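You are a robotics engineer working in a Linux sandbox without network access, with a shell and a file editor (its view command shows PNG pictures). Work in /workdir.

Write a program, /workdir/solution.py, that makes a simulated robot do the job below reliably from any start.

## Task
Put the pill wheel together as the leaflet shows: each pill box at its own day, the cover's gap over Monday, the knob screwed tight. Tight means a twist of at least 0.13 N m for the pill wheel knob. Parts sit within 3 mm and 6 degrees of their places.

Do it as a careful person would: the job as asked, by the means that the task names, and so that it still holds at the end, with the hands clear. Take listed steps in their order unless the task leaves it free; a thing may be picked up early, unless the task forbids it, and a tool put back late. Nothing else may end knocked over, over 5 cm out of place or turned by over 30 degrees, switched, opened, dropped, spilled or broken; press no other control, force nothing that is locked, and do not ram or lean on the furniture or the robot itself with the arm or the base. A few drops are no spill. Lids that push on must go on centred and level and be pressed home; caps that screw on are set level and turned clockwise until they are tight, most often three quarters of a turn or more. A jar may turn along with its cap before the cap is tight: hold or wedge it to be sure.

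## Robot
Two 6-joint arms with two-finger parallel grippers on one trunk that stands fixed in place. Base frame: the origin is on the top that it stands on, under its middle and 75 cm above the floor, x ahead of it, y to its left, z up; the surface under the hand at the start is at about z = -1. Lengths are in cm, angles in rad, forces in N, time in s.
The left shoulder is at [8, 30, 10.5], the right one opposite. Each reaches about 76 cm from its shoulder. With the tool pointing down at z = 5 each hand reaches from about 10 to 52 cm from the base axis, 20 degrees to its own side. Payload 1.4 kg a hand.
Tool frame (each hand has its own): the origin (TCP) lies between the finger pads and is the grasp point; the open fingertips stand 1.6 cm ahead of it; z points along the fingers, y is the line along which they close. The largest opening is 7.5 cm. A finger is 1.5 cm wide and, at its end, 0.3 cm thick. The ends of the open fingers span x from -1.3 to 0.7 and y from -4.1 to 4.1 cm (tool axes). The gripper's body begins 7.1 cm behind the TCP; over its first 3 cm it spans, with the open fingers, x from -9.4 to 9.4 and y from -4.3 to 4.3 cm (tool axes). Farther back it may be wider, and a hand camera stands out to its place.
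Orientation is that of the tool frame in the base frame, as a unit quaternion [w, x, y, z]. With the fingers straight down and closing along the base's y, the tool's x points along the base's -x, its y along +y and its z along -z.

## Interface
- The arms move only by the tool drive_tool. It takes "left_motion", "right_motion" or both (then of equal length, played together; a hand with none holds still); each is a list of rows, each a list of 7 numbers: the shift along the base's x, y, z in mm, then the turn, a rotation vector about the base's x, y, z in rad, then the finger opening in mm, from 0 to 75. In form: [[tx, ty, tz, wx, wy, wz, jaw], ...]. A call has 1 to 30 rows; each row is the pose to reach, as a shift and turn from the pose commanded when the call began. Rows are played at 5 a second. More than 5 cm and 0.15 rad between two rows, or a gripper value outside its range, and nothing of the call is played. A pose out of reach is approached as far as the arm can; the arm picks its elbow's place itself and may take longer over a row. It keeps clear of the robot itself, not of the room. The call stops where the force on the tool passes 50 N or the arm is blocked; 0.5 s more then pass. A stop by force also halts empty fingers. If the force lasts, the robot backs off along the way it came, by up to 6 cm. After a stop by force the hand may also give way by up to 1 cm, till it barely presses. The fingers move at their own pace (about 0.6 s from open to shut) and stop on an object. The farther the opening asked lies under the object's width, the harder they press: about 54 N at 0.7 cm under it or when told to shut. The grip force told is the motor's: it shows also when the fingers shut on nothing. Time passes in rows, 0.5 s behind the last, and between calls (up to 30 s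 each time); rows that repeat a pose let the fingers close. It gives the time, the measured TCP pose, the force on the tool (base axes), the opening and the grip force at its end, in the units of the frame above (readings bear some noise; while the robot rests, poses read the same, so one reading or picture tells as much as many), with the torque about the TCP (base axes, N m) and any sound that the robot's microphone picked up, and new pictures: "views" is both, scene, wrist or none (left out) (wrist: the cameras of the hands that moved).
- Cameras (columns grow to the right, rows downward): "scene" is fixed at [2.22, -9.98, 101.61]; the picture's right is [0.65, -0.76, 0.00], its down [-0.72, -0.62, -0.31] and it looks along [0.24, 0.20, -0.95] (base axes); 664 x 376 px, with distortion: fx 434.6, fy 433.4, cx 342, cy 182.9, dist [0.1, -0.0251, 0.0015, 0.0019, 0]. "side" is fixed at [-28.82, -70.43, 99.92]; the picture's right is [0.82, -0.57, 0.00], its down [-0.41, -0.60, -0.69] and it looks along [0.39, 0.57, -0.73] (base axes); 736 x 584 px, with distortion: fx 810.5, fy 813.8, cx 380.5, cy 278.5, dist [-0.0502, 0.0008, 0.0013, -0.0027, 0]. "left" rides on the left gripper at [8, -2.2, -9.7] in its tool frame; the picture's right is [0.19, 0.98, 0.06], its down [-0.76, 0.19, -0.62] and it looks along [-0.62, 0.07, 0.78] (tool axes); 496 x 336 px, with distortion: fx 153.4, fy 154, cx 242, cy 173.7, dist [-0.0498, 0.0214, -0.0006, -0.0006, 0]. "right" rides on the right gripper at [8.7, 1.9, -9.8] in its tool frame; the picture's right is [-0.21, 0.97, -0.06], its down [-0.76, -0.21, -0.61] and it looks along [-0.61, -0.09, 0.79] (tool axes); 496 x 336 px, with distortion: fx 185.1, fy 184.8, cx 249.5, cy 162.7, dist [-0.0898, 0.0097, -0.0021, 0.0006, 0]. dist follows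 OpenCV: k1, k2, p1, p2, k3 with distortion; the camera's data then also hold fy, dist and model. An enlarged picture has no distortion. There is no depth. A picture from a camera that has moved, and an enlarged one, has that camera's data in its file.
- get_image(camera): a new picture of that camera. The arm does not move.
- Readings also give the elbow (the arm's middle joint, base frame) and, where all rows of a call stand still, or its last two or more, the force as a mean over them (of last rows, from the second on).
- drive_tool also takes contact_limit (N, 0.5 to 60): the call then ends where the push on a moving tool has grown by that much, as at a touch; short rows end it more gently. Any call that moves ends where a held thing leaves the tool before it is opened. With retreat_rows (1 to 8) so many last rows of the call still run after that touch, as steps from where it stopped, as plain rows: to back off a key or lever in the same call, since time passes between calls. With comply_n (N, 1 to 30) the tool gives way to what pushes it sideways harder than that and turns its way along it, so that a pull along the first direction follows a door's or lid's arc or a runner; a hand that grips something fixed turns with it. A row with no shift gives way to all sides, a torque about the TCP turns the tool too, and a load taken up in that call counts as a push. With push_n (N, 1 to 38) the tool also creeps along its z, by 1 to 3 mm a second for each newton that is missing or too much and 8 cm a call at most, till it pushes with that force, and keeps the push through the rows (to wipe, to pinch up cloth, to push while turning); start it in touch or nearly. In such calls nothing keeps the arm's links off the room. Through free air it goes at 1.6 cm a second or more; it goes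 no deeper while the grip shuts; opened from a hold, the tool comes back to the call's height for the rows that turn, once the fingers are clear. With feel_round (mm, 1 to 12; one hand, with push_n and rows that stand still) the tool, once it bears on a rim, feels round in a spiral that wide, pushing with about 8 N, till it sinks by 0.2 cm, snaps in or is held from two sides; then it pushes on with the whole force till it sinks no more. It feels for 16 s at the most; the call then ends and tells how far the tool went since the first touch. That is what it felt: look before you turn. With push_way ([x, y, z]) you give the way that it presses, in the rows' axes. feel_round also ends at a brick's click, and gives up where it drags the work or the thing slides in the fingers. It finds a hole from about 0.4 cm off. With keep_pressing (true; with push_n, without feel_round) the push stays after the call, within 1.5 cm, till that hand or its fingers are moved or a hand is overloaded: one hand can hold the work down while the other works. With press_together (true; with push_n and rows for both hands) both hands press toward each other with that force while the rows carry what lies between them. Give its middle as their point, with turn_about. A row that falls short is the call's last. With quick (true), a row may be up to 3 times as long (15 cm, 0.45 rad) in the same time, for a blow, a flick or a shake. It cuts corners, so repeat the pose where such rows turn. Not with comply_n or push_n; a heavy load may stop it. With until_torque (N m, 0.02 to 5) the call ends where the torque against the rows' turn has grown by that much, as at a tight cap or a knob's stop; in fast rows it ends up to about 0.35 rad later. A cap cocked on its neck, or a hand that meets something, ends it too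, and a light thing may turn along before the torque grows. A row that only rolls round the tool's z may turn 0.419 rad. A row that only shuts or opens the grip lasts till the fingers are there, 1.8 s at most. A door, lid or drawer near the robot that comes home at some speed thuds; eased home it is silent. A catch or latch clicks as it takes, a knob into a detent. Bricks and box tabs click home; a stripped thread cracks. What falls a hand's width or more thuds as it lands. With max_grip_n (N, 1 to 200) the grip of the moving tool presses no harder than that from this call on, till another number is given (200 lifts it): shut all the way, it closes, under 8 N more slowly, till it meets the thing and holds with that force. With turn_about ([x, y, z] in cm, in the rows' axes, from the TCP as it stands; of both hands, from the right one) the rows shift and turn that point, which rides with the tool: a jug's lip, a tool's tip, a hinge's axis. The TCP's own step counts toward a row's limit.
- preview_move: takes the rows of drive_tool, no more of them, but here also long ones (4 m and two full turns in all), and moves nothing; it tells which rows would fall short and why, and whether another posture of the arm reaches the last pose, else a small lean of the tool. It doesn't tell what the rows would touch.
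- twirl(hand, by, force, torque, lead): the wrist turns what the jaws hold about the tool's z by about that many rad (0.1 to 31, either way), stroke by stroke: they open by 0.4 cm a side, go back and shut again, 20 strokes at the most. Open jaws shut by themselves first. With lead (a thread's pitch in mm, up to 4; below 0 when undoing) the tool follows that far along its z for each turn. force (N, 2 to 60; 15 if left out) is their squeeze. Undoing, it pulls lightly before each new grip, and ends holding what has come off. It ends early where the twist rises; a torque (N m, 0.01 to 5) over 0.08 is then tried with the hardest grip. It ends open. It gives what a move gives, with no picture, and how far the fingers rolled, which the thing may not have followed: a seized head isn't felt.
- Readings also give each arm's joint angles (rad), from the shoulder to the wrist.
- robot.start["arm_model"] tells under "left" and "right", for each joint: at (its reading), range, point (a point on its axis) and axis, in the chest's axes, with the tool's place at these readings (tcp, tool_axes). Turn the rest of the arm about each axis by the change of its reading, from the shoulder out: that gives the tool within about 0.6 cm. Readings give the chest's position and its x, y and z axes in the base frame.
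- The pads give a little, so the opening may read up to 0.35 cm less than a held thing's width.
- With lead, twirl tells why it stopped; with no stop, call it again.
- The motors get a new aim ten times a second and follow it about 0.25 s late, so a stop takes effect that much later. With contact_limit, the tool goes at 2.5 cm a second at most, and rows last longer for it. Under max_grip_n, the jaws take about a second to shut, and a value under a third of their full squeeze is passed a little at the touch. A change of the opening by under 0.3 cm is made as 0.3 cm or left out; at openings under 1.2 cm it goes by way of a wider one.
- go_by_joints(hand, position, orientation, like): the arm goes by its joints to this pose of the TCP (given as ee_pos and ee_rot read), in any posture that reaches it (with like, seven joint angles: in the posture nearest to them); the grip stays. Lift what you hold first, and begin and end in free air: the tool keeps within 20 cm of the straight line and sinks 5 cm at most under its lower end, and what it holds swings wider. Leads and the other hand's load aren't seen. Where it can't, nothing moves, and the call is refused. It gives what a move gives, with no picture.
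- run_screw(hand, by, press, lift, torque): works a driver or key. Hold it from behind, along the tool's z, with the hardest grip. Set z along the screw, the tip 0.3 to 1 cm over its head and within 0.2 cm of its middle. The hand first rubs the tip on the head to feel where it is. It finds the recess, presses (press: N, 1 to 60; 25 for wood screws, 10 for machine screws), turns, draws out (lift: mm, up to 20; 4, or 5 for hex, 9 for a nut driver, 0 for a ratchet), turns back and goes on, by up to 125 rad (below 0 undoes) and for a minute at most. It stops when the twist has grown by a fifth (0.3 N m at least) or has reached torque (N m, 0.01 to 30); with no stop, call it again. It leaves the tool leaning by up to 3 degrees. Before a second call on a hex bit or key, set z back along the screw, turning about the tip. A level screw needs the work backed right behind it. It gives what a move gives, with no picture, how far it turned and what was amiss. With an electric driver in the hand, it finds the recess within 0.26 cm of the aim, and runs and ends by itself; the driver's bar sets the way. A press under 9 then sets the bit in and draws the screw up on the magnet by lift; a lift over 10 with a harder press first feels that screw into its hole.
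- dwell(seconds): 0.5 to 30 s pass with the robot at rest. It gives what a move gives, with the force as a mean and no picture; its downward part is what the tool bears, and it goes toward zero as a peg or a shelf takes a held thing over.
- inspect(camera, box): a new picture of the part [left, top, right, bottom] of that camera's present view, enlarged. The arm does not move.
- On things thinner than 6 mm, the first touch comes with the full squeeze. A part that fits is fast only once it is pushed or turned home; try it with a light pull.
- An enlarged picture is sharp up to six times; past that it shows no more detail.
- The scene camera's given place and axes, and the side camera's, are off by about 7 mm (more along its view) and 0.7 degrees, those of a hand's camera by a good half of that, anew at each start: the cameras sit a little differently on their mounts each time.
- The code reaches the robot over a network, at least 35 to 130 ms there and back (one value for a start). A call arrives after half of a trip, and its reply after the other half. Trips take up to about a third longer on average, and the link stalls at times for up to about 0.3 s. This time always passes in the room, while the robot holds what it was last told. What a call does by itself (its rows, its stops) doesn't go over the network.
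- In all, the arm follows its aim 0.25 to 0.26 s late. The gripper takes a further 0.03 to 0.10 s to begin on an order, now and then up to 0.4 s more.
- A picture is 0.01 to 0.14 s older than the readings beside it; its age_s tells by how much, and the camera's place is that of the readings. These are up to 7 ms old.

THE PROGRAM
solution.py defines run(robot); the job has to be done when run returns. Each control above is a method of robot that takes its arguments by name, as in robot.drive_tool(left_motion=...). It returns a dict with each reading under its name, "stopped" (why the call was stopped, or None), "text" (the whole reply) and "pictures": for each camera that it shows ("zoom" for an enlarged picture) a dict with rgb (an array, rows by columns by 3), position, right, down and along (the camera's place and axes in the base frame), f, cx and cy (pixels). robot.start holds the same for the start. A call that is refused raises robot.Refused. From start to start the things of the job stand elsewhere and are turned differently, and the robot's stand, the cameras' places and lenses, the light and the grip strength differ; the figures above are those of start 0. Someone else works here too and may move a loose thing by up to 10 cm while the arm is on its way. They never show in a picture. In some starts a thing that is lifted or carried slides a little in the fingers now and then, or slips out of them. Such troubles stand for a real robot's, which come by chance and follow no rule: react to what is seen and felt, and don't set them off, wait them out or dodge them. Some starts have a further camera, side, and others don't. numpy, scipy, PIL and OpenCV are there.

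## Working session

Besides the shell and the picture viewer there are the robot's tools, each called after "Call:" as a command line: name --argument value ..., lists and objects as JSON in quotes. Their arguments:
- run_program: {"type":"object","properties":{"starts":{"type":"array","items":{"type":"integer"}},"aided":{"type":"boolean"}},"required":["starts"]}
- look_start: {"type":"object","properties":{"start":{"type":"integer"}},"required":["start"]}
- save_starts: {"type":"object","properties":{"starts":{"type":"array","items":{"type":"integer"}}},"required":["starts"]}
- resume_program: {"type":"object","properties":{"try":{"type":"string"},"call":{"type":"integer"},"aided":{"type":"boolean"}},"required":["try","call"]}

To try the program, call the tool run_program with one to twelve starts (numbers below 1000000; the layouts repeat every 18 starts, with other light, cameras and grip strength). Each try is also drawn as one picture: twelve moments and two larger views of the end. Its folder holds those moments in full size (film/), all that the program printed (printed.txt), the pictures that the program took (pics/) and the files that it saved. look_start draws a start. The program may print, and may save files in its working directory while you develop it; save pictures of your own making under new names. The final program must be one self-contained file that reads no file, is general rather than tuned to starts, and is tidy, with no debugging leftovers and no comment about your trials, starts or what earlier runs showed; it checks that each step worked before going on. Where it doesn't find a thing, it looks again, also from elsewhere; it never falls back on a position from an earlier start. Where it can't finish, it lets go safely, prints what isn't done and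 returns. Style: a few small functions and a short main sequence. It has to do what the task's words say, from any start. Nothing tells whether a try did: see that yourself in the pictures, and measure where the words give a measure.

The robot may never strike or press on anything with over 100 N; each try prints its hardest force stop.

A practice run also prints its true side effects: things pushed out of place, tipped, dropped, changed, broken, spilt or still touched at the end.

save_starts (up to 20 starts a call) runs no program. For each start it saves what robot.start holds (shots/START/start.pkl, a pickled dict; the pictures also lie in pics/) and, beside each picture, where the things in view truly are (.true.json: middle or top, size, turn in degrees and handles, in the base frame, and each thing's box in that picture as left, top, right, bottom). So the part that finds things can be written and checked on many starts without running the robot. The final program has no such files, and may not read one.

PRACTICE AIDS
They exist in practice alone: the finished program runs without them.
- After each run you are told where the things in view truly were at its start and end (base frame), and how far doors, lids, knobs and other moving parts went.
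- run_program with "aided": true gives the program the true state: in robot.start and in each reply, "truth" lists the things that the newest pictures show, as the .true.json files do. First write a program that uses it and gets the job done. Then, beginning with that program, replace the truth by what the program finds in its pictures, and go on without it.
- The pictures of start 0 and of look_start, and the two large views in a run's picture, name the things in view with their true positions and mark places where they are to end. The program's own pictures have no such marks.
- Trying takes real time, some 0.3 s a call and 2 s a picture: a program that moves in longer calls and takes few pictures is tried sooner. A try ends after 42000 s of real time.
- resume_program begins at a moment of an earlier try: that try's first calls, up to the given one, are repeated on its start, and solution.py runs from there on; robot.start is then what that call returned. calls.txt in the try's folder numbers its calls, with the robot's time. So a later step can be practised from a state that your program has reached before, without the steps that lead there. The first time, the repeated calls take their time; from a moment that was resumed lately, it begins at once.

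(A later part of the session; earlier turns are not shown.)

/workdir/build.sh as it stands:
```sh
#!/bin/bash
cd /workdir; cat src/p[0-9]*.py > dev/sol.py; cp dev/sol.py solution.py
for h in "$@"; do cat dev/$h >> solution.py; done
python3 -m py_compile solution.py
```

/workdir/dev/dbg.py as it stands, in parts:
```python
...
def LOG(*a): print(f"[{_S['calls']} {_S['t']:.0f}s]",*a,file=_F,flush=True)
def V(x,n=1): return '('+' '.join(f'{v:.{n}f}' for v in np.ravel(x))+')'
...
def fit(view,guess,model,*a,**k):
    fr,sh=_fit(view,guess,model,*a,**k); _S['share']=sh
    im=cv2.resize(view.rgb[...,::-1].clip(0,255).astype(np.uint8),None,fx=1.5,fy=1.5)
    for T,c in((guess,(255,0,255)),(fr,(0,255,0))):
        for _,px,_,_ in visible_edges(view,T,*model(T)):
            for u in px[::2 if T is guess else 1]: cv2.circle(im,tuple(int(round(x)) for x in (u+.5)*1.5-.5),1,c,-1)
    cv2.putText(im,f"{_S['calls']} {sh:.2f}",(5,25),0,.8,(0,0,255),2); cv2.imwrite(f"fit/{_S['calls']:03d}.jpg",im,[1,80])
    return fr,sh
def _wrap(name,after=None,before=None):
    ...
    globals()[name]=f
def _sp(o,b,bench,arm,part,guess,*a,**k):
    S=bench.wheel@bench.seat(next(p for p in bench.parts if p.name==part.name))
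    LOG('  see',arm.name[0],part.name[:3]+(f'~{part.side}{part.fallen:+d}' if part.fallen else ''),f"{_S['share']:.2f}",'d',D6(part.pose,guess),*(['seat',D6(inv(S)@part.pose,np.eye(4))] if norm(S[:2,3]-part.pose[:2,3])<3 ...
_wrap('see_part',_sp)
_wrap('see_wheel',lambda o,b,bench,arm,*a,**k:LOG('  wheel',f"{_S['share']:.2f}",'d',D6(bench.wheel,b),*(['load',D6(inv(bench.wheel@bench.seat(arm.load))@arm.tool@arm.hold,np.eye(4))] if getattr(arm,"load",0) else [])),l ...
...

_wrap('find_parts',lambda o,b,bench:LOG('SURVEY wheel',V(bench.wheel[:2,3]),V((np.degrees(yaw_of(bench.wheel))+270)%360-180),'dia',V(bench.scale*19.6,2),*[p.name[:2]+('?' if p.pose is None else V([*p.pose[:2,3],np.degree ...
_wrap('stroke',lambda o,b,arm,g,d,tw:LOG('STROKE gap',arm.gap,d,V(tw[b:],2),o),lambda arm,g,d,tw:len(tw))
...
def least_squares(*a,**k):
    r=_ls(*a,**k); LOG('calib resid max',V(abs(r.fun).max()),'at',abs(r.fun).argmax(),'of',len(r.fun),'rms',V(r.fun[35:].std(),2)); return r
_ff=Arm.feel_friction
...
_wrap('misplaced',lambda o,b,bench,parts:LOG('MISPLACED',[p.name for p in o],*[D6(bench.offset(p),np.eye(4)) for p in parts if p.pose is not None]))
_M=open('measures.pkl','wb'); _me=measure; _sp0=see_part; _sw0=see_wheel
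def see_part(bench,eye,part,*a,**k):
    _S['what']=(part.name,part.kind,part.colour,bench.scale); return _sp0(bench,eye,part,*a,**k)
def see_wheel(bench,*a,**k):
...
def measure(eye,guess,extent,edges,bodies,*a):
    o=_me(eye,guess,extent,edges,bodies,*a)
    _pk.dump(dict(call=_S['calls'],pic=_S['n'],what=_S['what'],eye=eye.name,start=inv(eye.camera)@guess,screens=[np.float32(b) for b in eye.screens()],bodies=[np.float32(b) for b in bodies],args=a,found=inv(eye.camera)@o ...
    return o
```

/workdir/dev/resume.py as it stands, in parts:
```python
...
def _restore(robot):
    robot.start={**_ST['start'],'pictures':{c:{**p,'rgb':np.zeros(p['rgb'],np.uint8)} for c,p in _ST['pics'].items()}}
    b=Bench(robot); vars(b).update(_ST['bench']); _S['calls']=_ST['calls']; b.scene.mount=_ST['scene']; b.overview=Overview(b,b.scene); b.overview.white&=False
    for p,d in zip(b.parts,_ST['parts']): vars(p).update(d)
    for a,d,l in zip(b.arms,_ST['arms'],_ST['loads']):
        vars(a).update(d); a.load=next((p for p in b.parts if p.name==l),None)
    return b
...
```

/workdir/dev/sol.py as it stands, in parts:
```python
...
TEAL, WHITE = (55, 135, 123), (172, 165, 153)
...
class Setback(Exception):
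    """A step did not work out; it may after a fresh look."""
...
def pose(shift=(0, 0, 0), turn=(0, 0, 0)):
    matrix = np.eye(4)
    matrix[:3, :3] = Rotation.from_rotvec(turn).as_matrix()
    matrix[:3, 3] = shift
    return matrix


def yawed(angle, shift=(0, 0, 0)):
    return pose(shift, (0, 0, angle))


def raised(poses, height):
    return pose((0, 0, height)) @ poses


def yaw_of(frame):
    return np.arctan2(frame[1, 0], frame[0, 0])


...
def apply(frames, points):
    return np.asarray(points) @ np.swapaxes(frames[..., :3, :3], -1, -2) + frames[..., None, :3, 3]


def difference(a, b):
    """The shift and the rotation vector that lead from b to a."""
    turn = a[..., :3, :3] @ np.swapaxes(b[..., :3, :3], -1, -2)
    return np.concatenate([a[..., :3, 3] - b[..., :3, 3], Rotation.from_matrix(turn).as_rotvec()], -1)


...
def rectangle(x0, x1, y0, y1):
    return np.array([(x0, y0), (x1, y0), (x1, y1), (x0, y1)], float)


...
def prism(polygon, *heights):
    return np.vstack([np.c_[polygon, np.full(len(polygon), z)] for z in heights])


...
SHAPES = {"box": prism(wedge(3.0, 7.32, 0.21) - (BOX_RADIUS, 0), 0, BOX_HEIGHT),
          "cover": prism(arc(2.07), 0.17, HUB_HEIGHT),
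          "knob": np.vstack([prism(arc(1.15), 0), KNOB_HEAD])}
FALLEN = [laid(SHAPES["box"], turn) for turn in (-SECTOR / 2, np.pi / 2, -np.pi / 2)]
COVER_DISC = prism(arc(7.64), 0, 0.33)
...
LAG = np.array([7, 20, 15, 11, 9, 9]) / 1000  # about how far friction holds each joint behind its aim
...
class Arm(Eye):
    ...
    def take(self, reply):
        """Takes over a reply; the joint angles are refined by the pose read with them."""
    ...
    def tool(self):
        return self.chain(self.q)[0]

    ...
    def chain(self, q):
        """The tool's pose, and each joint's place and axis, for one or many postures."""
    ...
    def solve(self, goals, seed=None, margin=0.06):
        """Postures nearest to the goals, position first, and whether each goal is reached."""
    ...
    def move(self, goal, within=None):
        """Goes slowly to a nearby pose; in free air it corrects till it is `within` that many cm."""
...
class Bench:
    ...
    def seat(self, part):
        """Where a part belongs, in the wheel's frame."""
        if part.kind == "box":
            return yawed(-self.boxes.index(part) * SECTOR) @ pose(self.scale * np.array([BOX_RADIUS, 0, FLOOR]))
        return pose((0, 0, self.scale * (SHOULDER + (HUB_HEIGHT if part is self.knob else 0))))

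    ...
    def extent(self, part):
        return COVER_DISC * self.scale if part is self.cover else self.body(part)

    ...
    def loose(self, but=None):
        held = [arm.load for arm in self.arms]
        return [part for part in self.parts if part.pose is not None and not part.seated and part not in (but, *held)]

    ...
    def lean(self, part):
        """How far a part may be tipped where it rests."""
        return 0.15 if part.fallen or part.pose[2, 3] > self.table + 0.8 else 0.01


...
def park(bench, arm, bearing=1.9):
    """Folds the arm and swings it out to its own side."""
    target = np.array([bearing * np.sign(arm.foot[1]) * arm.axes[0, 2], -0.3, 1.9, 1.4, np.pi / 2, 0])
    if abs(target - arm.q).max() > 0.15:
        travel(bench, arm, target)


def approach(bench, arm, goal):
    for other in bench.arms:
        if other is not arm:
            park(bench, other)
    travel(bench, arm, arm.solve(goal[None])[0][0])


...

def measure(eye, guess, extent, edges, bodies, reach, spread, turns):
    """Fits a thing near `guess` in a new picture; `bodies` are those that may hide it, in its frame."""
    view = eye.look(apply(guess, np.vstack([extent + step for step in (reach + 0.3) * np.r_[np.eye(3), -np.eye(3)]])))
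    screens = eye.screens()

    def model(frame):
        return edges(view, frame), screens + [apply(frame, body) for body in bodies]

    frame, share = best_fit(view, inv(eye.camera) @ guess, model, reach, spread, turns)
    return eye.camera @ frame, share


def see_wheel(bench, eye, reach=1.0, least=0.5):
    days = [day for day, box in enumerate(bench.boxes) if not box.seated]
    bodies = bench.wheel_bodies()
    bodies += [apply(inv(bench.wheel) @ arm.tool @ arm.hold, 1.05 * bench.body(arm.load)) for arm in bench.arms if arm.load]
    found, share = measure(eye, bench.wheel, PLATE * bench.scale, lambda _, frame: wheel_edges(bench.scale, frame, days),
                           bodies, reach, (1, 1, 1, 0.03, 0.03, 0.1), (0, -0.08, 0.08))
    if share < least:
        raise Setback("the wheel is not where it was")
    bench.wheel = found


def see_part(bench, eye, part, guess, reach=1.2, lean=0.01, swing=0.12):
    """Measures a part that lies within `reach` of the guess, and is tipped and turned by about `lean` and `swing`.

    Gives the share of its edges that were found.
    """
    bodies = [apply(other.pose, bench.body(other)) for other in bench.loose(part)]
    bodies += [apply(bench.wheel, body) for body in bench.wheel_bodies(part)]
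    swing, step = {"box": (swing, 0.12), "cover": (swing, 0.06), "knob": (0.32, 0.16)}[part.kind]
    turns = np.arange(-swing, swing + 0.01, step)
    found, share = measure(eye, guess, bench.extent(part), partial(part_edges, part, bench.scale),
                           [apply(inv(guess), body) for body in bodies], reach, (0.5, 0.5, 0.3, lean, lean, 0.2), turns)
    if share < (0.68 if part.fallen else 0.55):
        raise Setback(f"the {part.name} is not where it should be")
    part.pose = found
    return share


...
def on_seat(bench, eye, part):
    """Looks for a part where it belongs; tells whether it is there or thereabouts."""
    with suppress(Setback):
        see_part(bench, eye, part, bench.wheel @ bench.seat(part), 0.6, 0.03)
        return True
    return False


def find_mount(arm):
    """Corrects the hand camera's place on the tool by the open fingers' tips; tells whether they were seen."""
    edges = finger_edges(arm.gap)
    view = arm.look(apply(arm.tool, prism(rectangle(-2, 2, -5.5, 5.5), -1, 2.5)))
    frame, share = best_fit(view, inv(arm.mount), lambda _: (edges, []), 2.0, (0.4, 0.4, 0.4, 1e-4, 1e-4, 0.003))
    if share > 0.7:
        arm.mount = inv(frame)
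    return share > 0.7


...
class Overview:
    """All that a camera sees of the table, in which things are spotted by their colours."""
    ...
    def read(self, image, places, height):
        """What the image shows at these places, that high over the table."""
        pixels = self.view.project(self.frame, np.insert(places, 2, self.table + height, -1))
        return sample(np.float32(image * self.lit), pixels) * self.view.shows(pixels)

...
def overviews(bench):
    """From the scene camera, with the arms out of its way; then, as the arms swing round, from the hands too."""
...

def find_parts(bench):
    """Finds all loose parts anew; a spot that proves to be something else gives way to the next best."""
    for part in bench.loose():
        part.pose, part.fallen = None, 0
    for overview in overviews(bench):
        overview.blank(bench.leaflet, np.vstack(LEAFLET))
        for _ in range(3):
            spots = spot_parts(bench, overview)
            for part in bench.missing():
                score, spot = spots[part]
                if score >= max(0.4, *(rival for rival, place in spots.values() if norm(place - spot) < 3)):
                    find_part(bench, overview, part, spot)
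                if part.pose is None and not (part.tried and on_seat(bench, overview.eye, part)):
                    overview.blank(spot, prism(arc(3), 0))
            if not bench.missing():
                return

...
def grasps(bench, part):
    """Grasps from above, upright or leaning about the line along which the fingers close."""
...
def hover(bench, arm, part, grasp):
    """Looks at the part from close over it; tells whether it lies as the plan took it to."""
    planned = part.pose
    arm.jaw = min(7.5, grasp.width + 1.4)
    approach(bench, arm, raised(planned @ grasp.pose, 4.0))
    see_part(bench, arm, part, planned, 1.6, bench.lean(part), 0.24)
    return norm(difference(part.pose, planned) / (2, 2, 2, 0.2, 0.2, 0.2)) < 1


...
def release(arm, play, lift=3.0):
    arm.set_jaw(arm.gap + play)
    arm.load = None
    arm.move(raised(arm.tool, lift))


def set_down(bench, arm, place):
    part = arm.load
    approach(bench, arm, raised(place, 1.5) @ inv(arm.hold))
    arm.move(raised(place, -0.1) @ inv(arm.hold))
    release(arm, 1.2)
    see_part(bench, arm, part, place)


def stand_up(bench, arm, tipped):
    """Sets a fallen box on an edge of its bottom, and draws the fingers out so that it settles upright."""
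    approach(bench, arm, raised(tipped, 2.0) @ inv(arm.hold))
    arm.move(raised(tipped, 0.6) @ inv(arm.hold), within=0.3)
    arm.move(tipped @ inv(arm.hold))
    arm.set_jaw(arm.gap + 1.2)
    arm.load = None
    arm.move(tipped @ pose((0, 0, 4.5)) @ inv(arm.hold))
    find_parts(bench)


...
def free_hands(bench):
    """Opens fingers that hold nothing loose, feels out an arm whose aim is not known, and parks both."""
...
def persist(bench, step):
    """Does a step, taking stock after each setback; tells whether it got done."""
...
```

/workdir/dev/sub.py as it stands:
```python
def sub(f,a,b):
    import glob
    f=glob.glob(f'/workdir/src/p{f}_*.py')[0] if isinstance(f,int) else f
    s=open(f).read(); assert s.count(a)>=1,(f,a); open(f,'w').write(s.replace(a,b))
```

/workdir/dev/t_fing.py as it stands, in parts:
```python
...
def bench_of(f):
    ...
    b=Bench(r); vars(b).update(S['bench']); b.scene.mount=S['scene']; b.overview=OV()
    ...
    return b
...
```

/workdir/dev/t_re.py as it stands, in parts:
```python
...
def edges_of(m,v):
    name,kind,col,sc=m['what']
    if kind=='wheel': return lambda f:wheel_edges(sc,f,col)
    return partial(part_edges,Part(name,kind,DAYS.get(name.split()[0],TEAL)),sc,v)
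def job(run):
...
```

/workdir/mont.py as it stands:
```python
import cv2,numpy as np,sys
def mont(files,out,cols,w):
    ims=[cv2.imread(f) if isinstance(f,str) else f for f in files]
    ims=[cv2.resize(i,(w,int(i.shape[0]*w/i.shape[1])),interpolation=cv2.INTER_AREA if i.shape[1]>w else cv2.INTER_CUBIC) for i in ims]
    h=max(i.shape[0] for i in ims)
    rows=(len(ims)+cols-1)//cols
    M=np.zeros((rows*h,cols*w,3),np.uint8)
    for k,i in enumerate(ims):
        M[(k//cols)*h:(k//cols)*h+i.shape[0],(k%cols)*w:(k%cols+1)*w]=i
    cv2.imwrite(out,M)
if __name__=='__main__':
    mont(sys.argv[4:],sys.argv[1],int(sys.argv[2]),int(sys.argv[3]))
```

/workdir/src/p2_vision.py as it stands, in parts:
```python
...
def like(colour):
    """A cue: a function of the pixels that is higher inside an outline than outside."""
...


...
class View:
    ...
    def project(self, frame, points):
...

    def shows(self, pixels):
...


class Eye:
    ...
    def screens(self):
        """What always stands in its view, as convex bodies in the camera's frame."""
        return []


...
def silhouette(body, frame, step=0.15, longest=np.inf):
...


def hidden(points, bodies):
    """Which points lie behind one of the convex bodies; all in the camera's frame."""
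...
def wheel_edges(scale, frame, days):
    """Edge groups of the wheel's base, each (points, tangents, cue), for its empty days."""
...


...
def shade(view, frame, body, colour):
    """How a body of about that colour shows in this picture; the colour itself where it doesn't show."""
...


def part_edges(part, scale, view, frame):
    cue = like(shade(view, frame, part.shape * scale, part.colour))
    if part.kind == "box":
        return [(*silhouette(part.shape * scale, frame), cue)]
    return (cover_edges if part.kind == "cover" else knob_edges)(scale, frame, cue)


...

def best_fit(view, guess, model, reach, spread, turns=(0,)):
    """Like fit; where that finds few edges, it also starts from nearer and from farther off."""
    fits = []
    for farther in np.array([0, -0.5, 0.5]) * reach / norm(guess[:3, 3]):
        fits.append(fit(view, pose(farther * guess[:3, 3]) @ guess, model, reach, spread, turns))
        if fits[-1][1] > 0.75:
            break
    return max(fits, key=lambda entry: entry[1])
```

```bash
cd /workdir && PYTHONPATH=dev:$PYTHONPATH python3 - <<'E'
from sub import sub
sub(1,'''FALLEN = [''','''LID = np.split(SHAPES["box"], 2)[1]
FALLEN = [''')
sub(2,'''def part_edges(part, scale, view, frame):
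    cue = like(shade(view, frame, part.shape * scale, part.colour))
    if part.kind == "box":
        return [(*silhouette(part.shape * scale, frame), cue)]
''','''def part_edges(part, shape, scale, view, frame):
    cue = like(shade(view, frame, shape * scale, part.colour))
    if part.kind == "box":
        return [(*silhouette(shape * scale, frame), cue)]
''')
sub(2,'''def best_fit(view, guess, model, reach, spread, turns=(0,)):
    """Like fit; where that finds few edges, it also starts from nearer and from farther off."""
    fits = []
    for farther in np.array([0, -0.5, 0.5]) * reach / norm(guess[:3, 3]):
''','''def best_fit(view, guess, models, reach, spread, turns=(0,)):
    """Like fit; where that finds few edges, it starts again from nearer and farther off, and with the next model."""
    fits = []
    for model, farther in product(models, np.array([0, -0.5, 0.5]) * reach / norm(guess[:3, 3])):
''')
sub(4,'''def measure(eye, guess, extent, edges, bodies, reach, spread, turns):
    """Fits a thing near `guess` in a new picture; `bodies` are those that may hide it, in its frame."""
''','''def measure(eye, guess, extent, outlines, bodies, reach, spread, turns):
    """Fits one of a thing's outlines near `guess` in a new picture; `bodies` are those that may hide it, in its frame."""
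''')
sub(4,'''    def model(frame):
        return edges(view, frame), screens + [apply(frame, body) for body in bodies]

    frame, share = best_fit(view, inv(eye.camera) @ guess, model, reach, spread, turns)
''','''    def model(edges, frame):
        return edges(view, frame), screens + [apply(frame, body) for body in bodies]

    frame, share = best_fit(view, inv(eye.camera) @ guess, [partial(model, edges) for edges in outlines], reach, spread, turns)
''')
sub(4,'''PLATE * bench.scale, lambda _, frame: wheel_edges(bench.scale, frame, days),''','''PLATE * bench.scale, [lambda _, frame: wheel_edges(bench.scale, frame, days)],''')
sub(4,'''def see_part(bench, eye, part, guess, reach=1.2, lean=0.01, swing=0.12):
    """Measures a part that lies within `reach` of the guess, and is tipped and turned by about `lean` and `swing`.

    Gives the share of its edges that were found.
    """
''','''def match(bench, eye, part, guess, reach=1.2, lean=0.01, swing=0.12):
    """Measures a part that may lie within `reach` of the guess, tipped and turned by about `lean` and `swing`.

    Gives the share of its edges that were found, or 0 if it is not there.
    """
''')
sub(4,'''    found, share = measure(eye, guess, bench.extent(part), partial(part_edges, part, bench.scale),
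                           [apply(inv(guess), body) for body in bodies], reach, (0.5, 0.5, 0.3, lean, lean, 0.2), turns)
    if share < (0.68 if part.fallen else 0.55):
        raise Setback(f"the {part.name} is not where it should be")
    part.pose = found
    return share
''','''    # The sides of a box may take on the table's colour, so that only its lid stands out.
    shapes = [part.shape, LID] if part.kind == "box" and not part.fallen else [part.shape]
    found, share = measure(eye, guess, bench.extent(part), [partial(part_edges, part, shape, bench.scale) for shape in shapes],
                           [apply(inv(guess), body) for body in bodies], reach, (0.5, 0.5, 0.3, lean, lean, 0.2), turns)
    if share < (0.68 if part.fallen else 0.55):
        return 0
    part.pose = found
    return share


def see_part(bench, eye, part, guess, reach=1.2, lean=0.01):
    if not match(bench, eye, part, guess, reach, lean):
        raise Setback(f"the {part.name} is not where it should be")
''')
sub(4,'''    with suppress(Setback):
        see_part(bench, eye, part, bench.wheel @ bench.seat(part), 0.6, 0.03)
        return True
    return False
''','''    return match(bench, eye, part, bench.wheel @ bench.seat(part), 0.6, 0.03) > 0
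''')
sub(4,'''inv(arm.mount), lambda _: (edges, []), 2.0''','''inv(arm.mount), [lambda _: (edges, [])], 2.0''')
sub(5,'''        with suppress(Setback):
            fits.append((see_part(bench, overview.eye, candidate, guess, 0.8, bench.lean(candidate), np.pi), candidate))
            if fits[-1][0] > 0.75:
                break
    if fits:
        best = max(fits, key=lambda entry: entry[0])[1]
''','''        fits.append((match(bench, overview.eye, candidate, guess, 0.8, bench.lean(candidate), np.pi), candidate))
        if fits[-1][0] > 0.75:
            break
    share, best = max(fits, key=lambda entry: entry[0])
    if share:
''')
sub(5,'''def find_parts(bench):
    """Finds all loose parts anew; a spot that proves to be something else gives way to the next best."""
    for part in bench.loose():
        part.pose, part.fallen = None, 0
    for overview in overviews(bench):
''','''def find_parts(bench, parts, views):
    """Finds these parts anew, and any that are missing; a spot that proves to be something else gives way to the next."""
    for part in parts:
        part.pose, part.fallen = None, 0
    for overview in views:
''')
sub(7,'''    see_part(bench, arm, part, planned, 1.6, bench.lean(part), 0.24)
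    return norm(difference(part.pose, planned) / (2, 2, 2, 0.2, 0.2, 0.2)) < 1
''','''    if match(bench, arm, part, planned, 1.6, bench.lean(part), 0.24):
        return norm(difference(part.pose, planned) / (2, 2, 2, 0.2, 0.2, 0.2)) < 1
    find_parts(bench, [part], [Overview(bench, arm)])
    return False
''')
sub(7,'''    part = arm.load
    approach(bench, arm, raised(place, 1.5) @ inv(arm.hold))
    arm.move(raised(place, -0.1) @ inv(arm.hold))
    release(arm, 1.2)
    see_part(bench, arm, part, place)
''','''    """Sets the load on the table; if it comes up again on a finger, rocks the hand on the table to pry it off."""
    part, down = arm.load, raised(place, -0.1) @ inv(arm.hold)
    approach(bench, arm, raised(down, 1.6))
    arm.move(down)
    release(arm, 1.2)
    for _ in range(4):
        if match(bench, arm, part, place):
            return
        see_part(bench, arm, part, arm.tool @ arm.hold, lean=0.03)
        for rock in (0, 0.3, -0.3, 0):
            arm.move(raised(down, -abs(rock)) @ pose(turn=(rock, 0, 0)))
        arm.move(raised(down, 3.0))
    raise Setback(f"the {part.name} clings to a finger")
''')
sub(7,'''    arm.move(tipped @ pose((0, 0, 4.5)) @ inv(arm.hold))
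    find_parts(bench)
''','''    arm.move(tipped @ pose((0, 0, 4.5)) @ inv(arm.hold))
    find_parts(bench, bench.loose(), overviews(bench))
''')
sub(7,'''    find_parts(bench)
    unload''','''    find_parts(bench, bench.loose(), overviews(bench))
    unload''')
s=open('dev/dbg.py').read()
s=s.replace("def _sp(o,b,bench,arm,part,guess,*a,**k):\n","def _sp(o,b,bench,arm,part,guess,*a,**k):\n    if not o: return LOG('  NOT SEEN',arm.name[0],part.name[:3],f\"{_S['best']:.2f}\")\n")
s=s.replace("""if part.fallen else ''),f"{_S['share']:.2f}",""","""if part.fallen else ''),f"{o:.2f}"+'*'*(_S['fits']>3),""")
s=s.replace("_wrap('see_part',_sp)","_wrap('match',_sp); _wrap('see_part'); _wrap('set_down'); _wrap('grip')")
s=s.replace("_S['share']=sh\n","_S['share']=sh; _S['fits']=_S.get('fits',0)+1\n    if sh<_S.get('best',0) and _S.get('bc')==_S['calls']: return fr,sh\n    _S['best'],_S['bc']=sh,_S['calls']\n")
s=s.replace("_sp0=see_part;","_sp0=match;").replace("def see_part(bench,eye,part,*a,**k):\n    _S['what']","def match(bench,eye,part,*a,**k):\n    _S['fits']=0; _S['what']")
s=s.replace("_wrap('find_parts',lambda o,b,bench:","_wrap('find_parts',lambda o,b,bench,*a:")
open('dev/dbg.py','w').write(s)
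s=open('dev/t_re.py').read()
s=s.replace("DAYS.get(name.split()[0],TEAL)),sc,v)","DAYS.get(name.split()[0],TEAL)),SHAPES[kind],sc,v)")
open('dev/t_re.py','w').write(s)
E
./build.sh; cat dev/smoke.sh | head -30; cat dev/t_fing.py | head -20
```

```text
cd /workdir; OMP_NUM_THREADS=1 OPENBLAS_NUM_THREADS=1 timeout 200 python3 dev/fake.py 2>&1 | tail -8;  grep -v "see [lrs]\|  wheel\|picked\|INSERTED\|SEATED" /tmp/fk/log.txt | cut -c1-160 | tail -${1:-5}
from t_plan import *
def bench_of(f):
    S=pickle.load(open(f,'rb')); r=R(); r.start={**S['start'],'pictures':{c:{**p,'rgb':np.zeros(p['rgb'],np.uint8)} for c,p in S['pics'].items()}}
    b=Bench(r); vars(b).update(S['bench']); b.scene.mount=S['scene']; b.overview=OV()
    for p,d in zip(b.parts,S['parts']): vars(p).update(d)
    for a,d,l in zip(b.arms,S['arms'],S['loads']): vars(a).update(d); a.load=next((p for p in b.parts if p.name==l),None)
    return b
def room(bench,part,hold,gap):
    tool = raised(bench.seat(part),0.2) @ inv(hold)
    points = apply(tool, np.vstack([np.linspace(*finger_sections(gap, side)[:2], 25).reshape(-1, 3) for side in (1, -1)]))
    planes = [ConvexHull(body).equations for body in bench.wheel_bodies(part)]
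    return min((points @ p[:, :3].T + p[:, 3]).max(1).min() for p in planes)
if __name__=='__main__':
    import re
    rows=[]
    for run in sorted(glob.glob('../runs/03[019]_*')):
        n=0
        for l in open(run+'/log.txt'):
            if 'LOWER' in l: n+=1
            if 'PLAN' in l: n=0
```

```bash
cd /workdir/dev && cat > /tmp/t_cov.py <<'E'
from t_fing import *
b=bench_of('../runs/041_start327/fit/state150.pkl')
xs=np.arange(0,52,2); ys=np.arange(64,-65,-2)
def cov(ps):
    M=np.zeros((len(xs),len(ys)),int)
    for a in b.arms:
        a.gap=7.5
        for be,ro in ps:
            s=np.sign(a.foot[1]); q=np.array([be*s*a.axes[0,2],-.3,1.9,1.4,np.pi/2,ro*s*a.axes[5,2]]); cam=a.chain(q)[0]@a.mount
            for i,x in enumerate(xs):
                P=np.array([prism(rectangle(-2.5,2.5,-2.5,2.5)+(x,y),0,3) for y in ys]).reshape(-1,3)
                ok=a.lens.shows(a.lens.project(inv(cam),P))&(apply(inv(cam),P)[:,2]>1)&~hidden(apply(inv(cam),P),a.screens())&(norm(P-cam[:3,3],axis=1)<45)
                M[i]+=ok.reshape(-1,8).all(1)
    for x,r in zip(xs[::-1],M[::-1]): print(f'{x:3d}',''.join(str(v) if v else '.' for v in r))
print(b.arms[0].axes[[0,5]])
cov([(1,0),(.2,0),(-.6,0)]); print(); cov([(1,0),(.2,0),(-.6,0),(-.6,1.9),(1,-1.9)])
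E
PYTHONPATH=.:$PYTHONPATH python3 /tmp/t_cov.py
```

```text
[[ 0.          0.         -1.        ]
 [ 0.0058002   0.00980034  0.99993515]]
 50 .................................................................
 48 ..............1..................................1111............
 46 ...........1221......111.......................11111111..........
 44 .........1222221111..11112............1211.....1122111221........
 42 .......112222332111.11112221........1122111....11222212111.......
 40 .....11111233332121.1111222221....111112211...11122223211........
 38 ......1111333333121.1211222221....1111122111..11122223221........
 36 ......11122333331212121222222......111122112..21122233221........
 34 ....1..1223333331222221222221.......111122121.21122233211........
 32 ...111.132333333222222222222........11112212212222223321....11..1
 30 1..111113323333222222222222.1........1111222222222223311..1111211
 28 1121111223333332222222222221......1...111112222222223322111112221
 26 112212112333333222222222211..1..1111.1111111122222211222111122221
 24 122222222233333222222221111122221111..111111111221111222221222221
 22 1222222222233322222221111111222222212111111111...1111222222222222
 20 1222222222222222222111111111222222222111111.........1122222222222
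 18 22222222222222111111111111111222222221111.............22222222221
 16 111222222222211.....111111111112222222................11222221111
 14 1122222222222..........111111111122111.................1112221...
 12 1122222222211.............111111111111.................1111111...
 10 111222222111.................1111111...................11111.....
  8 111122211111....................1.......................1111111..
  6 111111111111............................................111111111
  4 11111111111.............................................111111111
  2 11111111111..............................................11111111
  0 11111111111..............................................11111111

 50 ......................111111111........1111......................
 48 ..............1......1111111111......1111111.....1111............
 46 ...........1221.....12221111111.....1111111....11111111..........
 44 .........1222221111.12222311111.....112322.....1122111221........
 42 .......112222332111.12223332111.....2233221....11222212111.......
 40 .111111111233332121.11223333321...112223311...11122223211....1111
 38 11111.1111333333121.12123333321...1122232111..11122223221....1111
 36 11111.1112343333121212223333311....122232212..21132244221....1111
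 34 11111..122444434122222133333211.....222232121.22234344311....1111
 32 111221.133444444333222223333111.....22222212223334434432....12112
 30 2112112144344454333333333331211.....12222333333344434422..2112322
 28 2232222334444453333333333332111...1.11222223333344444433211213332
 26 2233232234444443333333333221121.111112222222233333432333222233332
 24 23333333334433433333333222223332111111222222222332222333332333332
 22 23333333333333333333322222223332222132222222221112221333333333333
 20 2333333332222222222111122222333222223222211.........1123333333332
 18 3333333333322211111112222222233222223222211...........22333333321
 16 222333333322211.....1122222222222222231111............22333332111
 14 22333333323331111111..12222222211221121111.............1223331...
 12 11333333333221111111111111222221111112111111.........112222111...
 10 111333333222111111122111111112211111.11111111111111111122211.....
  8 1111233222221111112221111111111.1....11111111211111111112111111..
  6 1111112222221111122221111111111......1111111111..111111.111111111
  4 1111111222211111122221111111111......11111111111....11..111111111
  2 1111111112211111122211111111111......111111111111........11111111
  0 11111111112111111.111111111111........1111111111.........11111111
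```

```bash
cd /workdir/dev && sed -i 's/^cov(.*/xs=np.arange(0,34,2); cov([(1,0),(.2,0),(-.6,0),(-.6,1.5),(.2,1.5),(1,1.5)]); print(); cov([(1,0),(.2,0),(-.6,0),(-.6,-1.5),(.2,-1.5),(1,-1.5)])/' /tmp/t_cov.py && PYTHONPATH=.:$PYTHONPATH python3 /tmp/t_cov.py
```

```text
[[ 0.          0.         -1.        ]
 [ 0.0058002   0.00980034  0.99993515]]
 32 11122212323344454444432332331111...122123223324444434432111111.12
 30 21122333554444544444443333312111...112222333334444334422112212322
 28 22322334455554434444443333321111..1.11222223344433334433223323332
 26 2233243345555553333444433221121.111112222222243333322333333333332
 24 233333444455555444333442222233321111.1222222122332222444443433332
 22 23333344444445344445433222223322222122222221221111122344444422222
 20 12323344433333344443433322223322222221222221111112112233444432222
 18 22223333333333333333343322222222222221222111112221111133333322221
 16 11132333333332222333443332222112222222.11112232221111122333331111
 14 11223333333332333333333332222111122111.11112233332111.12223332...
 12 11233333233122333333333221221111111111..1122233333322.111222221..
 10 1123333322111333333333332111.1111111....1122333333322..112221111.
  8 122233311111233333333333211.....1.......111233333333....112222211
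  6 222222211111223333333332111..............11233333333....112222222
  4 12222221111.12333333332211...............112333333331...111222221
  2 11122211111..1233333322211................12233333311....11222211
  0 11112211111..113333222211...................2333333......11222111

 32 1..211135455444433344444433311......22234434323333335542111.11..2
 30 21.21122554544433344333333311........1223444333333335522112111212
 28 2222122345544443223333333332111...1111222223222333334533222113232
 26 22332322354444433343333332211212332212222222222223322233222123232
 24 23333333334444433334333222223344332211222222211332222223332333332
 22 2333333333444433344432222222333444323222221221...2221223333333333
 20 2333333333234334455432211212333443333211211121..111.1133333333333
 18 33333333332334333444443211111334433331111.112222111...23333333332
 16 22233333333343322333443232111123433322.....112222211.111333332222
 14 22333333333332223333332322111111233111....122222221111122233321..
 12 2233333333322222333333221.111111111111...122221111111112222211...
 10 2223333332221122233322222....1111111....11211.....1111121111.....
  8 1112333222221112233222222.......1.........111......1....1111111..
  6 11111111222211111.22222211...............111............111111111
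  4 11111111111.111...11122111...............11.............111111111
  2 11111111111........1111111...............1...............11111111
  0 11111111111........1111111..............11...............11111111
```

```bash
cd /workdir && PYTHONPATH=dev:$PYTHONPATH python3 - <<'E'
from sub import sub
sub(4,'''def park(bench, arm, bearing=1.9):
    """Folds the arm and swings it out to its own side."""
    target = np.array([bearing * np.sign(arm.foot[1]) * arm.axes[0, 2], -0.3, 1.9, 1.4, np.pi / 2, 0])
''','''def park(bench, arm, bearing=1.9, roll=0.0):
    """Folds the arm and swings it out to its own side."""
    outward = np.sign(arm.foot[1]) * arm.axes[:, 2]
    target = np.array([bearing * outward[0], -0.3, 1.9, 1.4, np.pi / 2, roll * outward[5]])
''')
sub(5,'''    for bearing in (1.9, 2.5, 1.0, 0.2, -0.6):
        for arm in bench.arms:
            park(bench, arm, bearing)
''','''    for bearing, roll in (1.9, 0), (2.5, 0), (1.0, 0), (0.2, 0), (-0.6, 0), (-0.6, 1.5), (0.2, 1.5), (1.0, 1.5):
        for arm in bench.arms:
            park(bench, arm, bearing, roll)
''')
E
cat > dev/e4.py <<'E'

def _run(robot):
    now=robot.start; b=_restore(robot); _S['calls']=128
    p=b.boxes[1]
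    for a in b.arms: a.take(now); a.aim=a.reading
    b.arms[1].aim_known=False
    a=b.arms[0]; a.jaw,a.load=0,p; a.aim=a.reading+np.array([-9.2,13.9,12.7,-11.3,-21.9,2.9])/1000
    place=yawed(np.radians(-120),(26,52,b.table))
    a.hold=min((inv(g.pose) for g in grasps(b,p)),key=lambda h:norm(difference(a.tool@h,place)[3:]))
    place=a.tool@a.hold; place=yawed(yaw_of(place),place[:3,3]+(0,0,.1)); LOG(V(place[:3,3]))
    set_down(b,a,place)
    free_hands(b)
    for i,o in enumerate(overviews(b)):
        if o.eye is not b.scene: cv2.imwrite(f'x{i:02d}.jpg',np.uint8(o.view.rgb[...,::-1]))
    p.pose=pose((4,-3,0))@p.pose@yawed(1)
    print(persist(b,partial(install,part=p)))
    persist(b,free_hands)
E
./build.sh dbg.py resume.py e4.py
```

```text
(no output)
```

Call:
resume_program --try "041_start312" --call 128

```text
start 312: the program ran to its end; ended at 382 s after 90 calls; force stops 0; side effects: none; picture: runs/045_start312/film.png
truly, at the start (base frame, cm): pill wheel base middle [34.4, 25.5, 3.8], turned 9.0 degrees; monday pill box middle [44.8, 42.8, 1.5], turned 32.0 degrees; tuesday pill box middle [25.8, 52.0, 1.5], turned -171.0 degrees; wednesday pill box middle [34.6, -8.7, 1.5], turned 91.0 degrees; thursday pill box middle [36.0, 68.7, 1.5], turned -69.0 degrees; friday pill box middle [48.0, 16.1, 1.5], turned 130.0 degrees; saturday pill box middle [34.5, 2.1, 1.5], turned -20.0 degrees; sunday pill box middle [25.8, 41.4, 1.5], turned -154.0 degrees; pill wheel cover middle [16.0, 0.4, 0.7], turned -2.0 degrees; pill wheel knob middle [52.6, 54.1, 0.9], turned -94.0 degrees; medicine box middle [67.6, -24.1, 1.1], turned -127.0 degrees; pill wheel leaflet middle [66.7, 13.3, 13.5], turned -91.0 degrees; medicine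 box middle [67.2, -37.7, 1.2], turned -109.0 degrees
truly, at the end (base frame, cm): pill wheel base middle [34.4, 25.5, 3.8], turned 9.0 degrees; monday pill box middle [35.2, 20.8, 3.2], turned -81.0 degrees; tuesday pill box middle [31.2, 22.0, 3.2], turned -131.0 degrees; wednesday pill box middle [34.6, -8.7, 1.5], turned 91.0 degrees; thursday pill box middle [36.0, 68.7, 1.5], turned -69.0 degrees; friday pill box middle [48.0, 16.1, 1.5], turned 130.0 degrees; saturday pill box middle [34.5, 2.1, 1.5], turned -20.0 degrees; sunday pill box middle [25.8, 41.4, 1.5], turned -154.0 degrees; pill wheel cover middle [16.0, 0.4, 0.7], turned -2.0 degrees; pill wheel knob middle [52.6, 54.1, 0.9], turned -94.0 degrees
True
```

```bash
cd /workdir && cat runs/045_start312/log.txt | cut -c1-170 | head -50
```

```text
[128 233s] (25.7 51.9 0.2)
[133 242s]   NOT SEEN l Tue 0.46
[134 242s]   see l Tue 0.87 d (-1.8 -4.1 1.4 2.6 -1.5 -0.2) z (2.66)
[141 265s]   see l Tue 0.99 d (-0.5 -0.0 -1.6 0.6 0.2 1.1) z (-0.37)
[145 277s] friction right (-3 -10 -18 -10 -6 -8 3 10 18 10 6 8)
[181 325s] PLAN Tuesday box left from (29.6 48.9 0.1) lean (10) w (3.9) to (30.7 21.7 1.8) True
[184 333s]   NOT SEEN l Tue 0.06
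[186 333s]   see l Tue 0.96 d (3.4 8.9 -4.8 0.4 -0.1 -119.1) z (-0.48)
[186 333s] SURVEY wheel (33.9 25.1) (8.5) dia (17.83) Tu(25.8 51.4 -119.1) We(34.1 -8.6 90.4) Th(36.3 67.9 -69.1) Fr(47.5 15.8 129.4) Sa(34.1 2.1 -20.6) Su(25.9 41.1 -154
[187 333s] PLAN Tuesday box left from (25.8 51.4 0.5) lean (0) w (3.9) to (30.7 21.7 1.8) True
[189 341s]   see l Tue 0.98 d (-3.1 4.5 -4.0 0.5 0.9 0.4) z (-0.40)
[191 343s]   see l Tue 0.96 d (-0.1 0.2 -0.1 0.2 0.1 0.1) z (-0.41)
[196 351s]   see l Tue 1.00 d (1.4 0.3 -0.0 -0.3 1.4 -0.9) z (0.88)
[196 351s]   picked gap 3.92 grip 16.0 hold (0.1 -0.3 -0.3 1.0 1.5 0.9)
[198 355s]   see l Tue 0.85 d (-0.1 0.1 0.1 -0.1 -0.1 0.1) seat (17.4 2.1 42.9 0.3 -0.9 -0.5)
[199 355s]   wheel 0.96 d (-0.2 1.2 -0.8 0.3 0.2 0.2) load (18.1 2.5 43.8 0.7 -1.0 -0.7)
[201 358s]   see l Tue 0.94 d (0.0 -0.0 -0.0 -0.3 -0.6 0.2) seat (-2.0 0.3 13.7 0.9 0.1 0.1)
[202 358s]   wheel 0.95 d (0.3 0.9 0.1 -0.0 -0.1 -0.0) load (-1.3 0.8 13.6 0.8 0.0 0.2)
[206 363s]   wheel 0.95 d (0.4 -0.8 0.4 -0.2 -0.1 -0.0) load (-1.2 1.9 13.3 1.0 -0.1 0.2)
[211 370s]   wheel 0.94 d (-0.7 -0.1 -0.9 -0.1 0.1 0.0) load (0.1 0.2 -0.6 -1.2 -1.6 0.5)
[211 370s] LOWER Tue (7.3) (0.1 0.2 -0.6 -1.2 -1.6 0.5) aim (0.0 -0.0) cam (1 -9 12) L (23)
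[211 370s] INSERTED Tuesday box 15
[214 374s]   wheel 0.90 d (-0.3 0.4 1.3 0.1 0.1 -0.1)
[215 374s]   see l Tue 0.90 d (3.2 -0.4 -0.3 -0.8 -6.8 0.5) seat (-1.7 3.3 -2.1 4.5 2.3 1.0)
[215 374s] SEATED Tuesday box (-1.7 3.3 -2.1 4.5 2.3 1.0)
[217 382s] END real 254
```

```bash
cd /workdir && PYTHONPATH=dev:$PYTHONPATH python3 - <<'E'
from sub import sub
sub(7,'''        if match(bench, arm, part, place):
''','''        if match(bench, arm, part, place) > 0.7:
''')
E
grep -H "calib resid" runs/03[019]_*/log.txt runs/041_*/log.txt | sed 's/runs.//; s/.log.txt:\[[^]]*\]//; s/calib resid max//' | tr -d '()' | sort -k2 -n -r | head -12; python3 mont.py v/a.jpg 3 500 $(ls runs/045_start312/x*.jpg | tail -6)
```

```text
031_start135  7.9 at 12 of 89 rms 0.86
031_start135  7.7 at 12 of 89 rms 0.87
031_start135  7.6 at 12 of 89 rms 0.87
031_start135  7.6 at 12 of 89 rms 0.85
031_start135  7.6 at 12 of 89 rms 0.85
031_start135  7.6 at 12 of 89 rms 0.85
031_start135  7.5 at 12 of 89 rms 0.91
031_start135  7.5 at 12 of 89 rms 0.86
031_start135  7.5 at 12 of 89 rms 0.84
031_start135  7.5 at 12 of 89 rms 0.84
031_start135  7.5 at 12 of 89 rms 0.84
031_start135  7.4 at 12 of 89 rms 0.88
```

View /workdir/v/a.jpg

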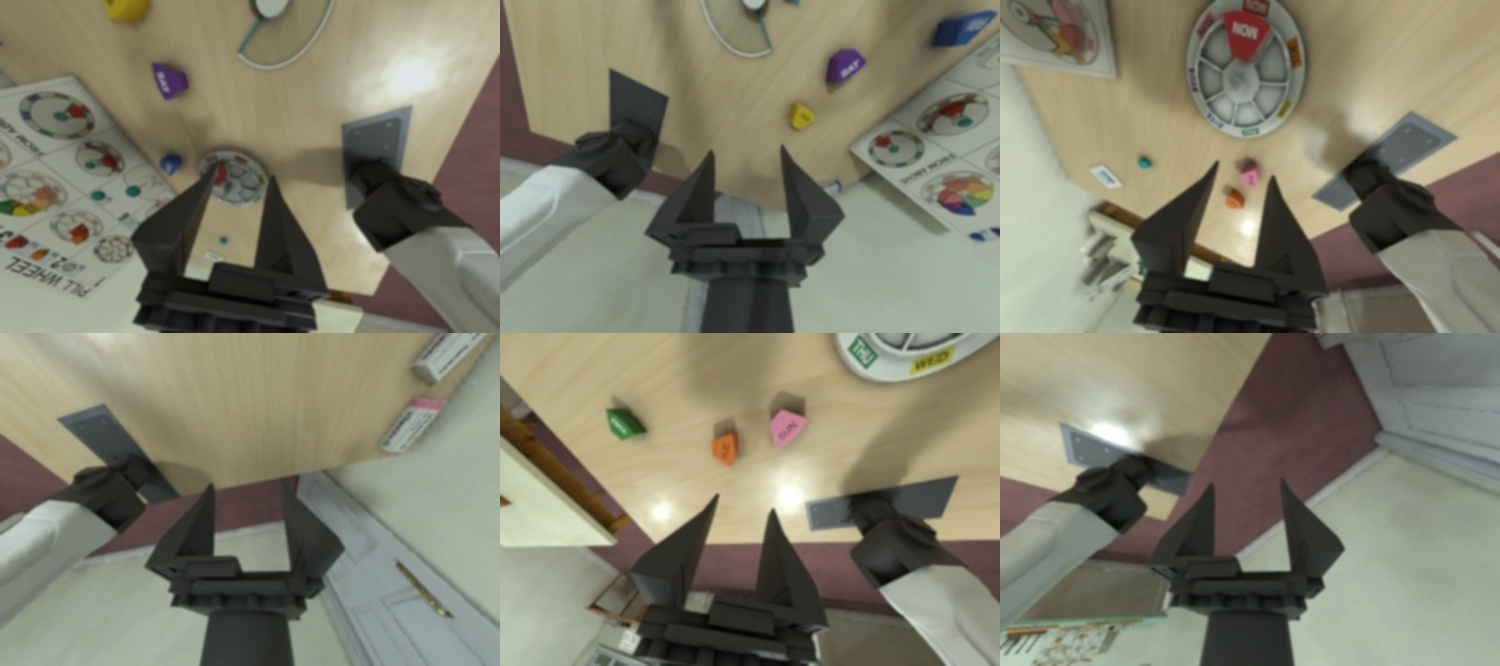

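```bash
cd /workdir && grep -H "calib resid" runs/039_*/log.txt runs/041_*/log.txt | sed 's/runs.//; s/.log.txt:\[[^]]*\]//; s/calib resid max//' | tr -d '()' | sort -k2 -n -r | head -10; grep -h "mount\|calib" runs/041_start312/log.txt runs/039_start135/log.txt | cut -c1-170; grep -h "mount\|calib" runs/031_start135/log.txt | head -4 | cut -c1-170
```

```text
041_start312  6.0 at 77 of 89 rms 0.96
041_start312  5.6 at 77 of 89 rms 0.93
039_start307  5.6 at 77 of 89 rms 0.95
041_start314  3.8 at 29 of 89 rms 0.77
039_start301  3.8 at 29 of 89 rms 0.75
041_start315  3.3 at 27 of 89 rms 0.67
041_start327  2.8 at 48 of 89 rms 0.79
041_start137  2.8 at 5 of 89 rms 0.63
039_start309  2.7 at 36 of 89 rms 0.79
039_start137  2.7 at 5 of 89 rms 0.64
[13 28s] mount left 0.98 (2.8 0.9 7.0 -0.0 -0.0 0.2)
[24 54s] mount right 0.96 (5.9 -0.1 -3.1 -0.0 0.0 -0.0)
[39 78s] calib resid max (6.0) at 77 of 89 rms (0.96)
[39 78s] SETBACK calibrate the views of the wheel disagree share 0.98
[44 86s] mount left 0.98 (0.0 0.2 0.0 -0.0 -0.0 0.1)
[55 113s] mount right 0.96 (0.0 -0.1 -0.1 -0.0 0.0 -0.0)
[70 138s] calib resid max (5.6) at 77 of 89 rms (0.93)
[70 138s] calib ['(5 4 -3 20 -8 -12)', '(4 -1 11 21 -3 -49)'] table (0.45) dia (17.83) wheel (34.1 25.2) (8.4)
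[14 30s] mount left 0.99 (-7.6 2.1 9.7 0.0 -0.0 -0.2)
[26 58s] mount right 0.94 (3.2 -0.7 3.7 -0.0 0.0 -0.1)
[36 77s] calib resid max (2.0) at 27 of 89 rms (0.64)
[36 77s] calib ['(-3 -1 11 -5 53 -9)', '(22 -7 4 -35 25 24)'] table (-0.48) dia (17.91) wheel (38.2 -11.4) (-82.7)
[14 31s] mount left 0.55 (0.0 0.0 0.0 0.0 0.0 0.0)
[17 34s] mount left 0.44 (0.0 0.0 0.0 0.0 0.0 0.0)
[20 38s] mount left 0.53 (0.0 0.0 0.0 0.0 0.0 0.0)
[23 42s] mount left 0.53 (0.0 0.0 0.0 0.0 0.0 0.0)
```

```bash
cd /workdir && grep -H "calib resid" runs/0[23]*/log.txt | sed 's/runs.//; s/.log.txt:\[[^]]*\]//; s/calib resid max//' | tr -d '()' | grep -v 031_start135 | awk '$2>4' | sort -k2 -n -r | head -20 | tr '\n' '|'; grep -n "out of reach" runs/041_start310/log.txt runs/041_start317/log.txt runs/039_*/log.txt | cut -c1-330 | head -6
```

```text
025_start44  10.4 at 38 of 89 rms 1.81|025_start44  8.6 at 38 of 89 rms 1.65|025_start44  6.6 at 38 of 89 rms 1.42|039_start307  5.6 at 77 of 89 rms 0.95|025_start44  5.5 at 38 of 89 rms 1.40|025_start37  4.5 at 71 of 89 rms 0.87|024_start24  4.4 at 65 of 89 rms 0.93|runs/041_start310/log.txt:99:[186 312s] !! drive_tool None ["left hand out of reach, approached as far as the arm can: row 5 (row 5: the arm would meet the robot's body; short by 0.7 cm and 0.0 rad)"]
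runs/041_start310/log.txt:100:[186 312s] SETBACK pick the left arm was stopped: left hand out of reach, approached as far as the arm can share 0.90
runs/041_start310/log.txt:113:[205 348s] !! drive_tool None ["left hand out of reach, approached as far as the arm can: row 6 (row 6: the arm would meet the robot's body; short by 0.6 cm and 0.0 rad)"]
runs/041_start310/log.txt:114:[205 348s] SETBACK pick the left arm was stopped: left hand out of reach, approached as far as the arm can share 0.98
runs/041_start310/log.txt:127:[224 384s] !! drive_tool None ["left hand out of reach, approached as far as the arm can: row 6 (row 6: the arm would meet the robot's body; short by 0.4 cm and 0.0 rad)"]
runs/041_start310/log.txt:128:[224 384s] SETBACK pick the left arm was stopped: left hand out of reach, approached as far as the arm can share 0.89
```

```bash
cd /workdir && PYTHONPATH=dev:$PYTHONPATH python3 - <<'E'
from sub import sub
sub(4,"abs(result.fun).max() > 6","abs(result.fun).max() > 8")
sub(3,"self.solve(goal[None])[0] - self.bias))","self.solve(goal[None])[0] - self.bias + LAG))")
E
bash dev/smoke.sh; ./build.sh dbg.py; cp -r src /tmp/src_046
```

```text
Looking again: the left arm was stopped: test.
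True
[236 147s] friction left (-6 -5 -1 -4 -16 4 -6 -5 -1 -4 -16 4)
[249 151s] SURVEY wheel (12.2 26.8) (-139.7) dia (17.83) Tu(28.5 2.5 18.3) We(19.7 -1.9 -109.8) Th(26.4 36.6 34.5) Fr(32.4 -15.6 -0.0) Sa(35.2 3.4 -38.6) Su(3.3
[250 151s] PLAN Tuesday box left from (28.5 2.5 0.5) lean (10) w (3.9) to (13.1 31.5 1.8) True
[276 183s] LOWER Tue (10.5) (-0.5 0.3 -3.8 6.7 -0.1 0.0) aim (0.0 -0.0) cam (-1 6 13) L (-6)
[281 191s] END real 28
```

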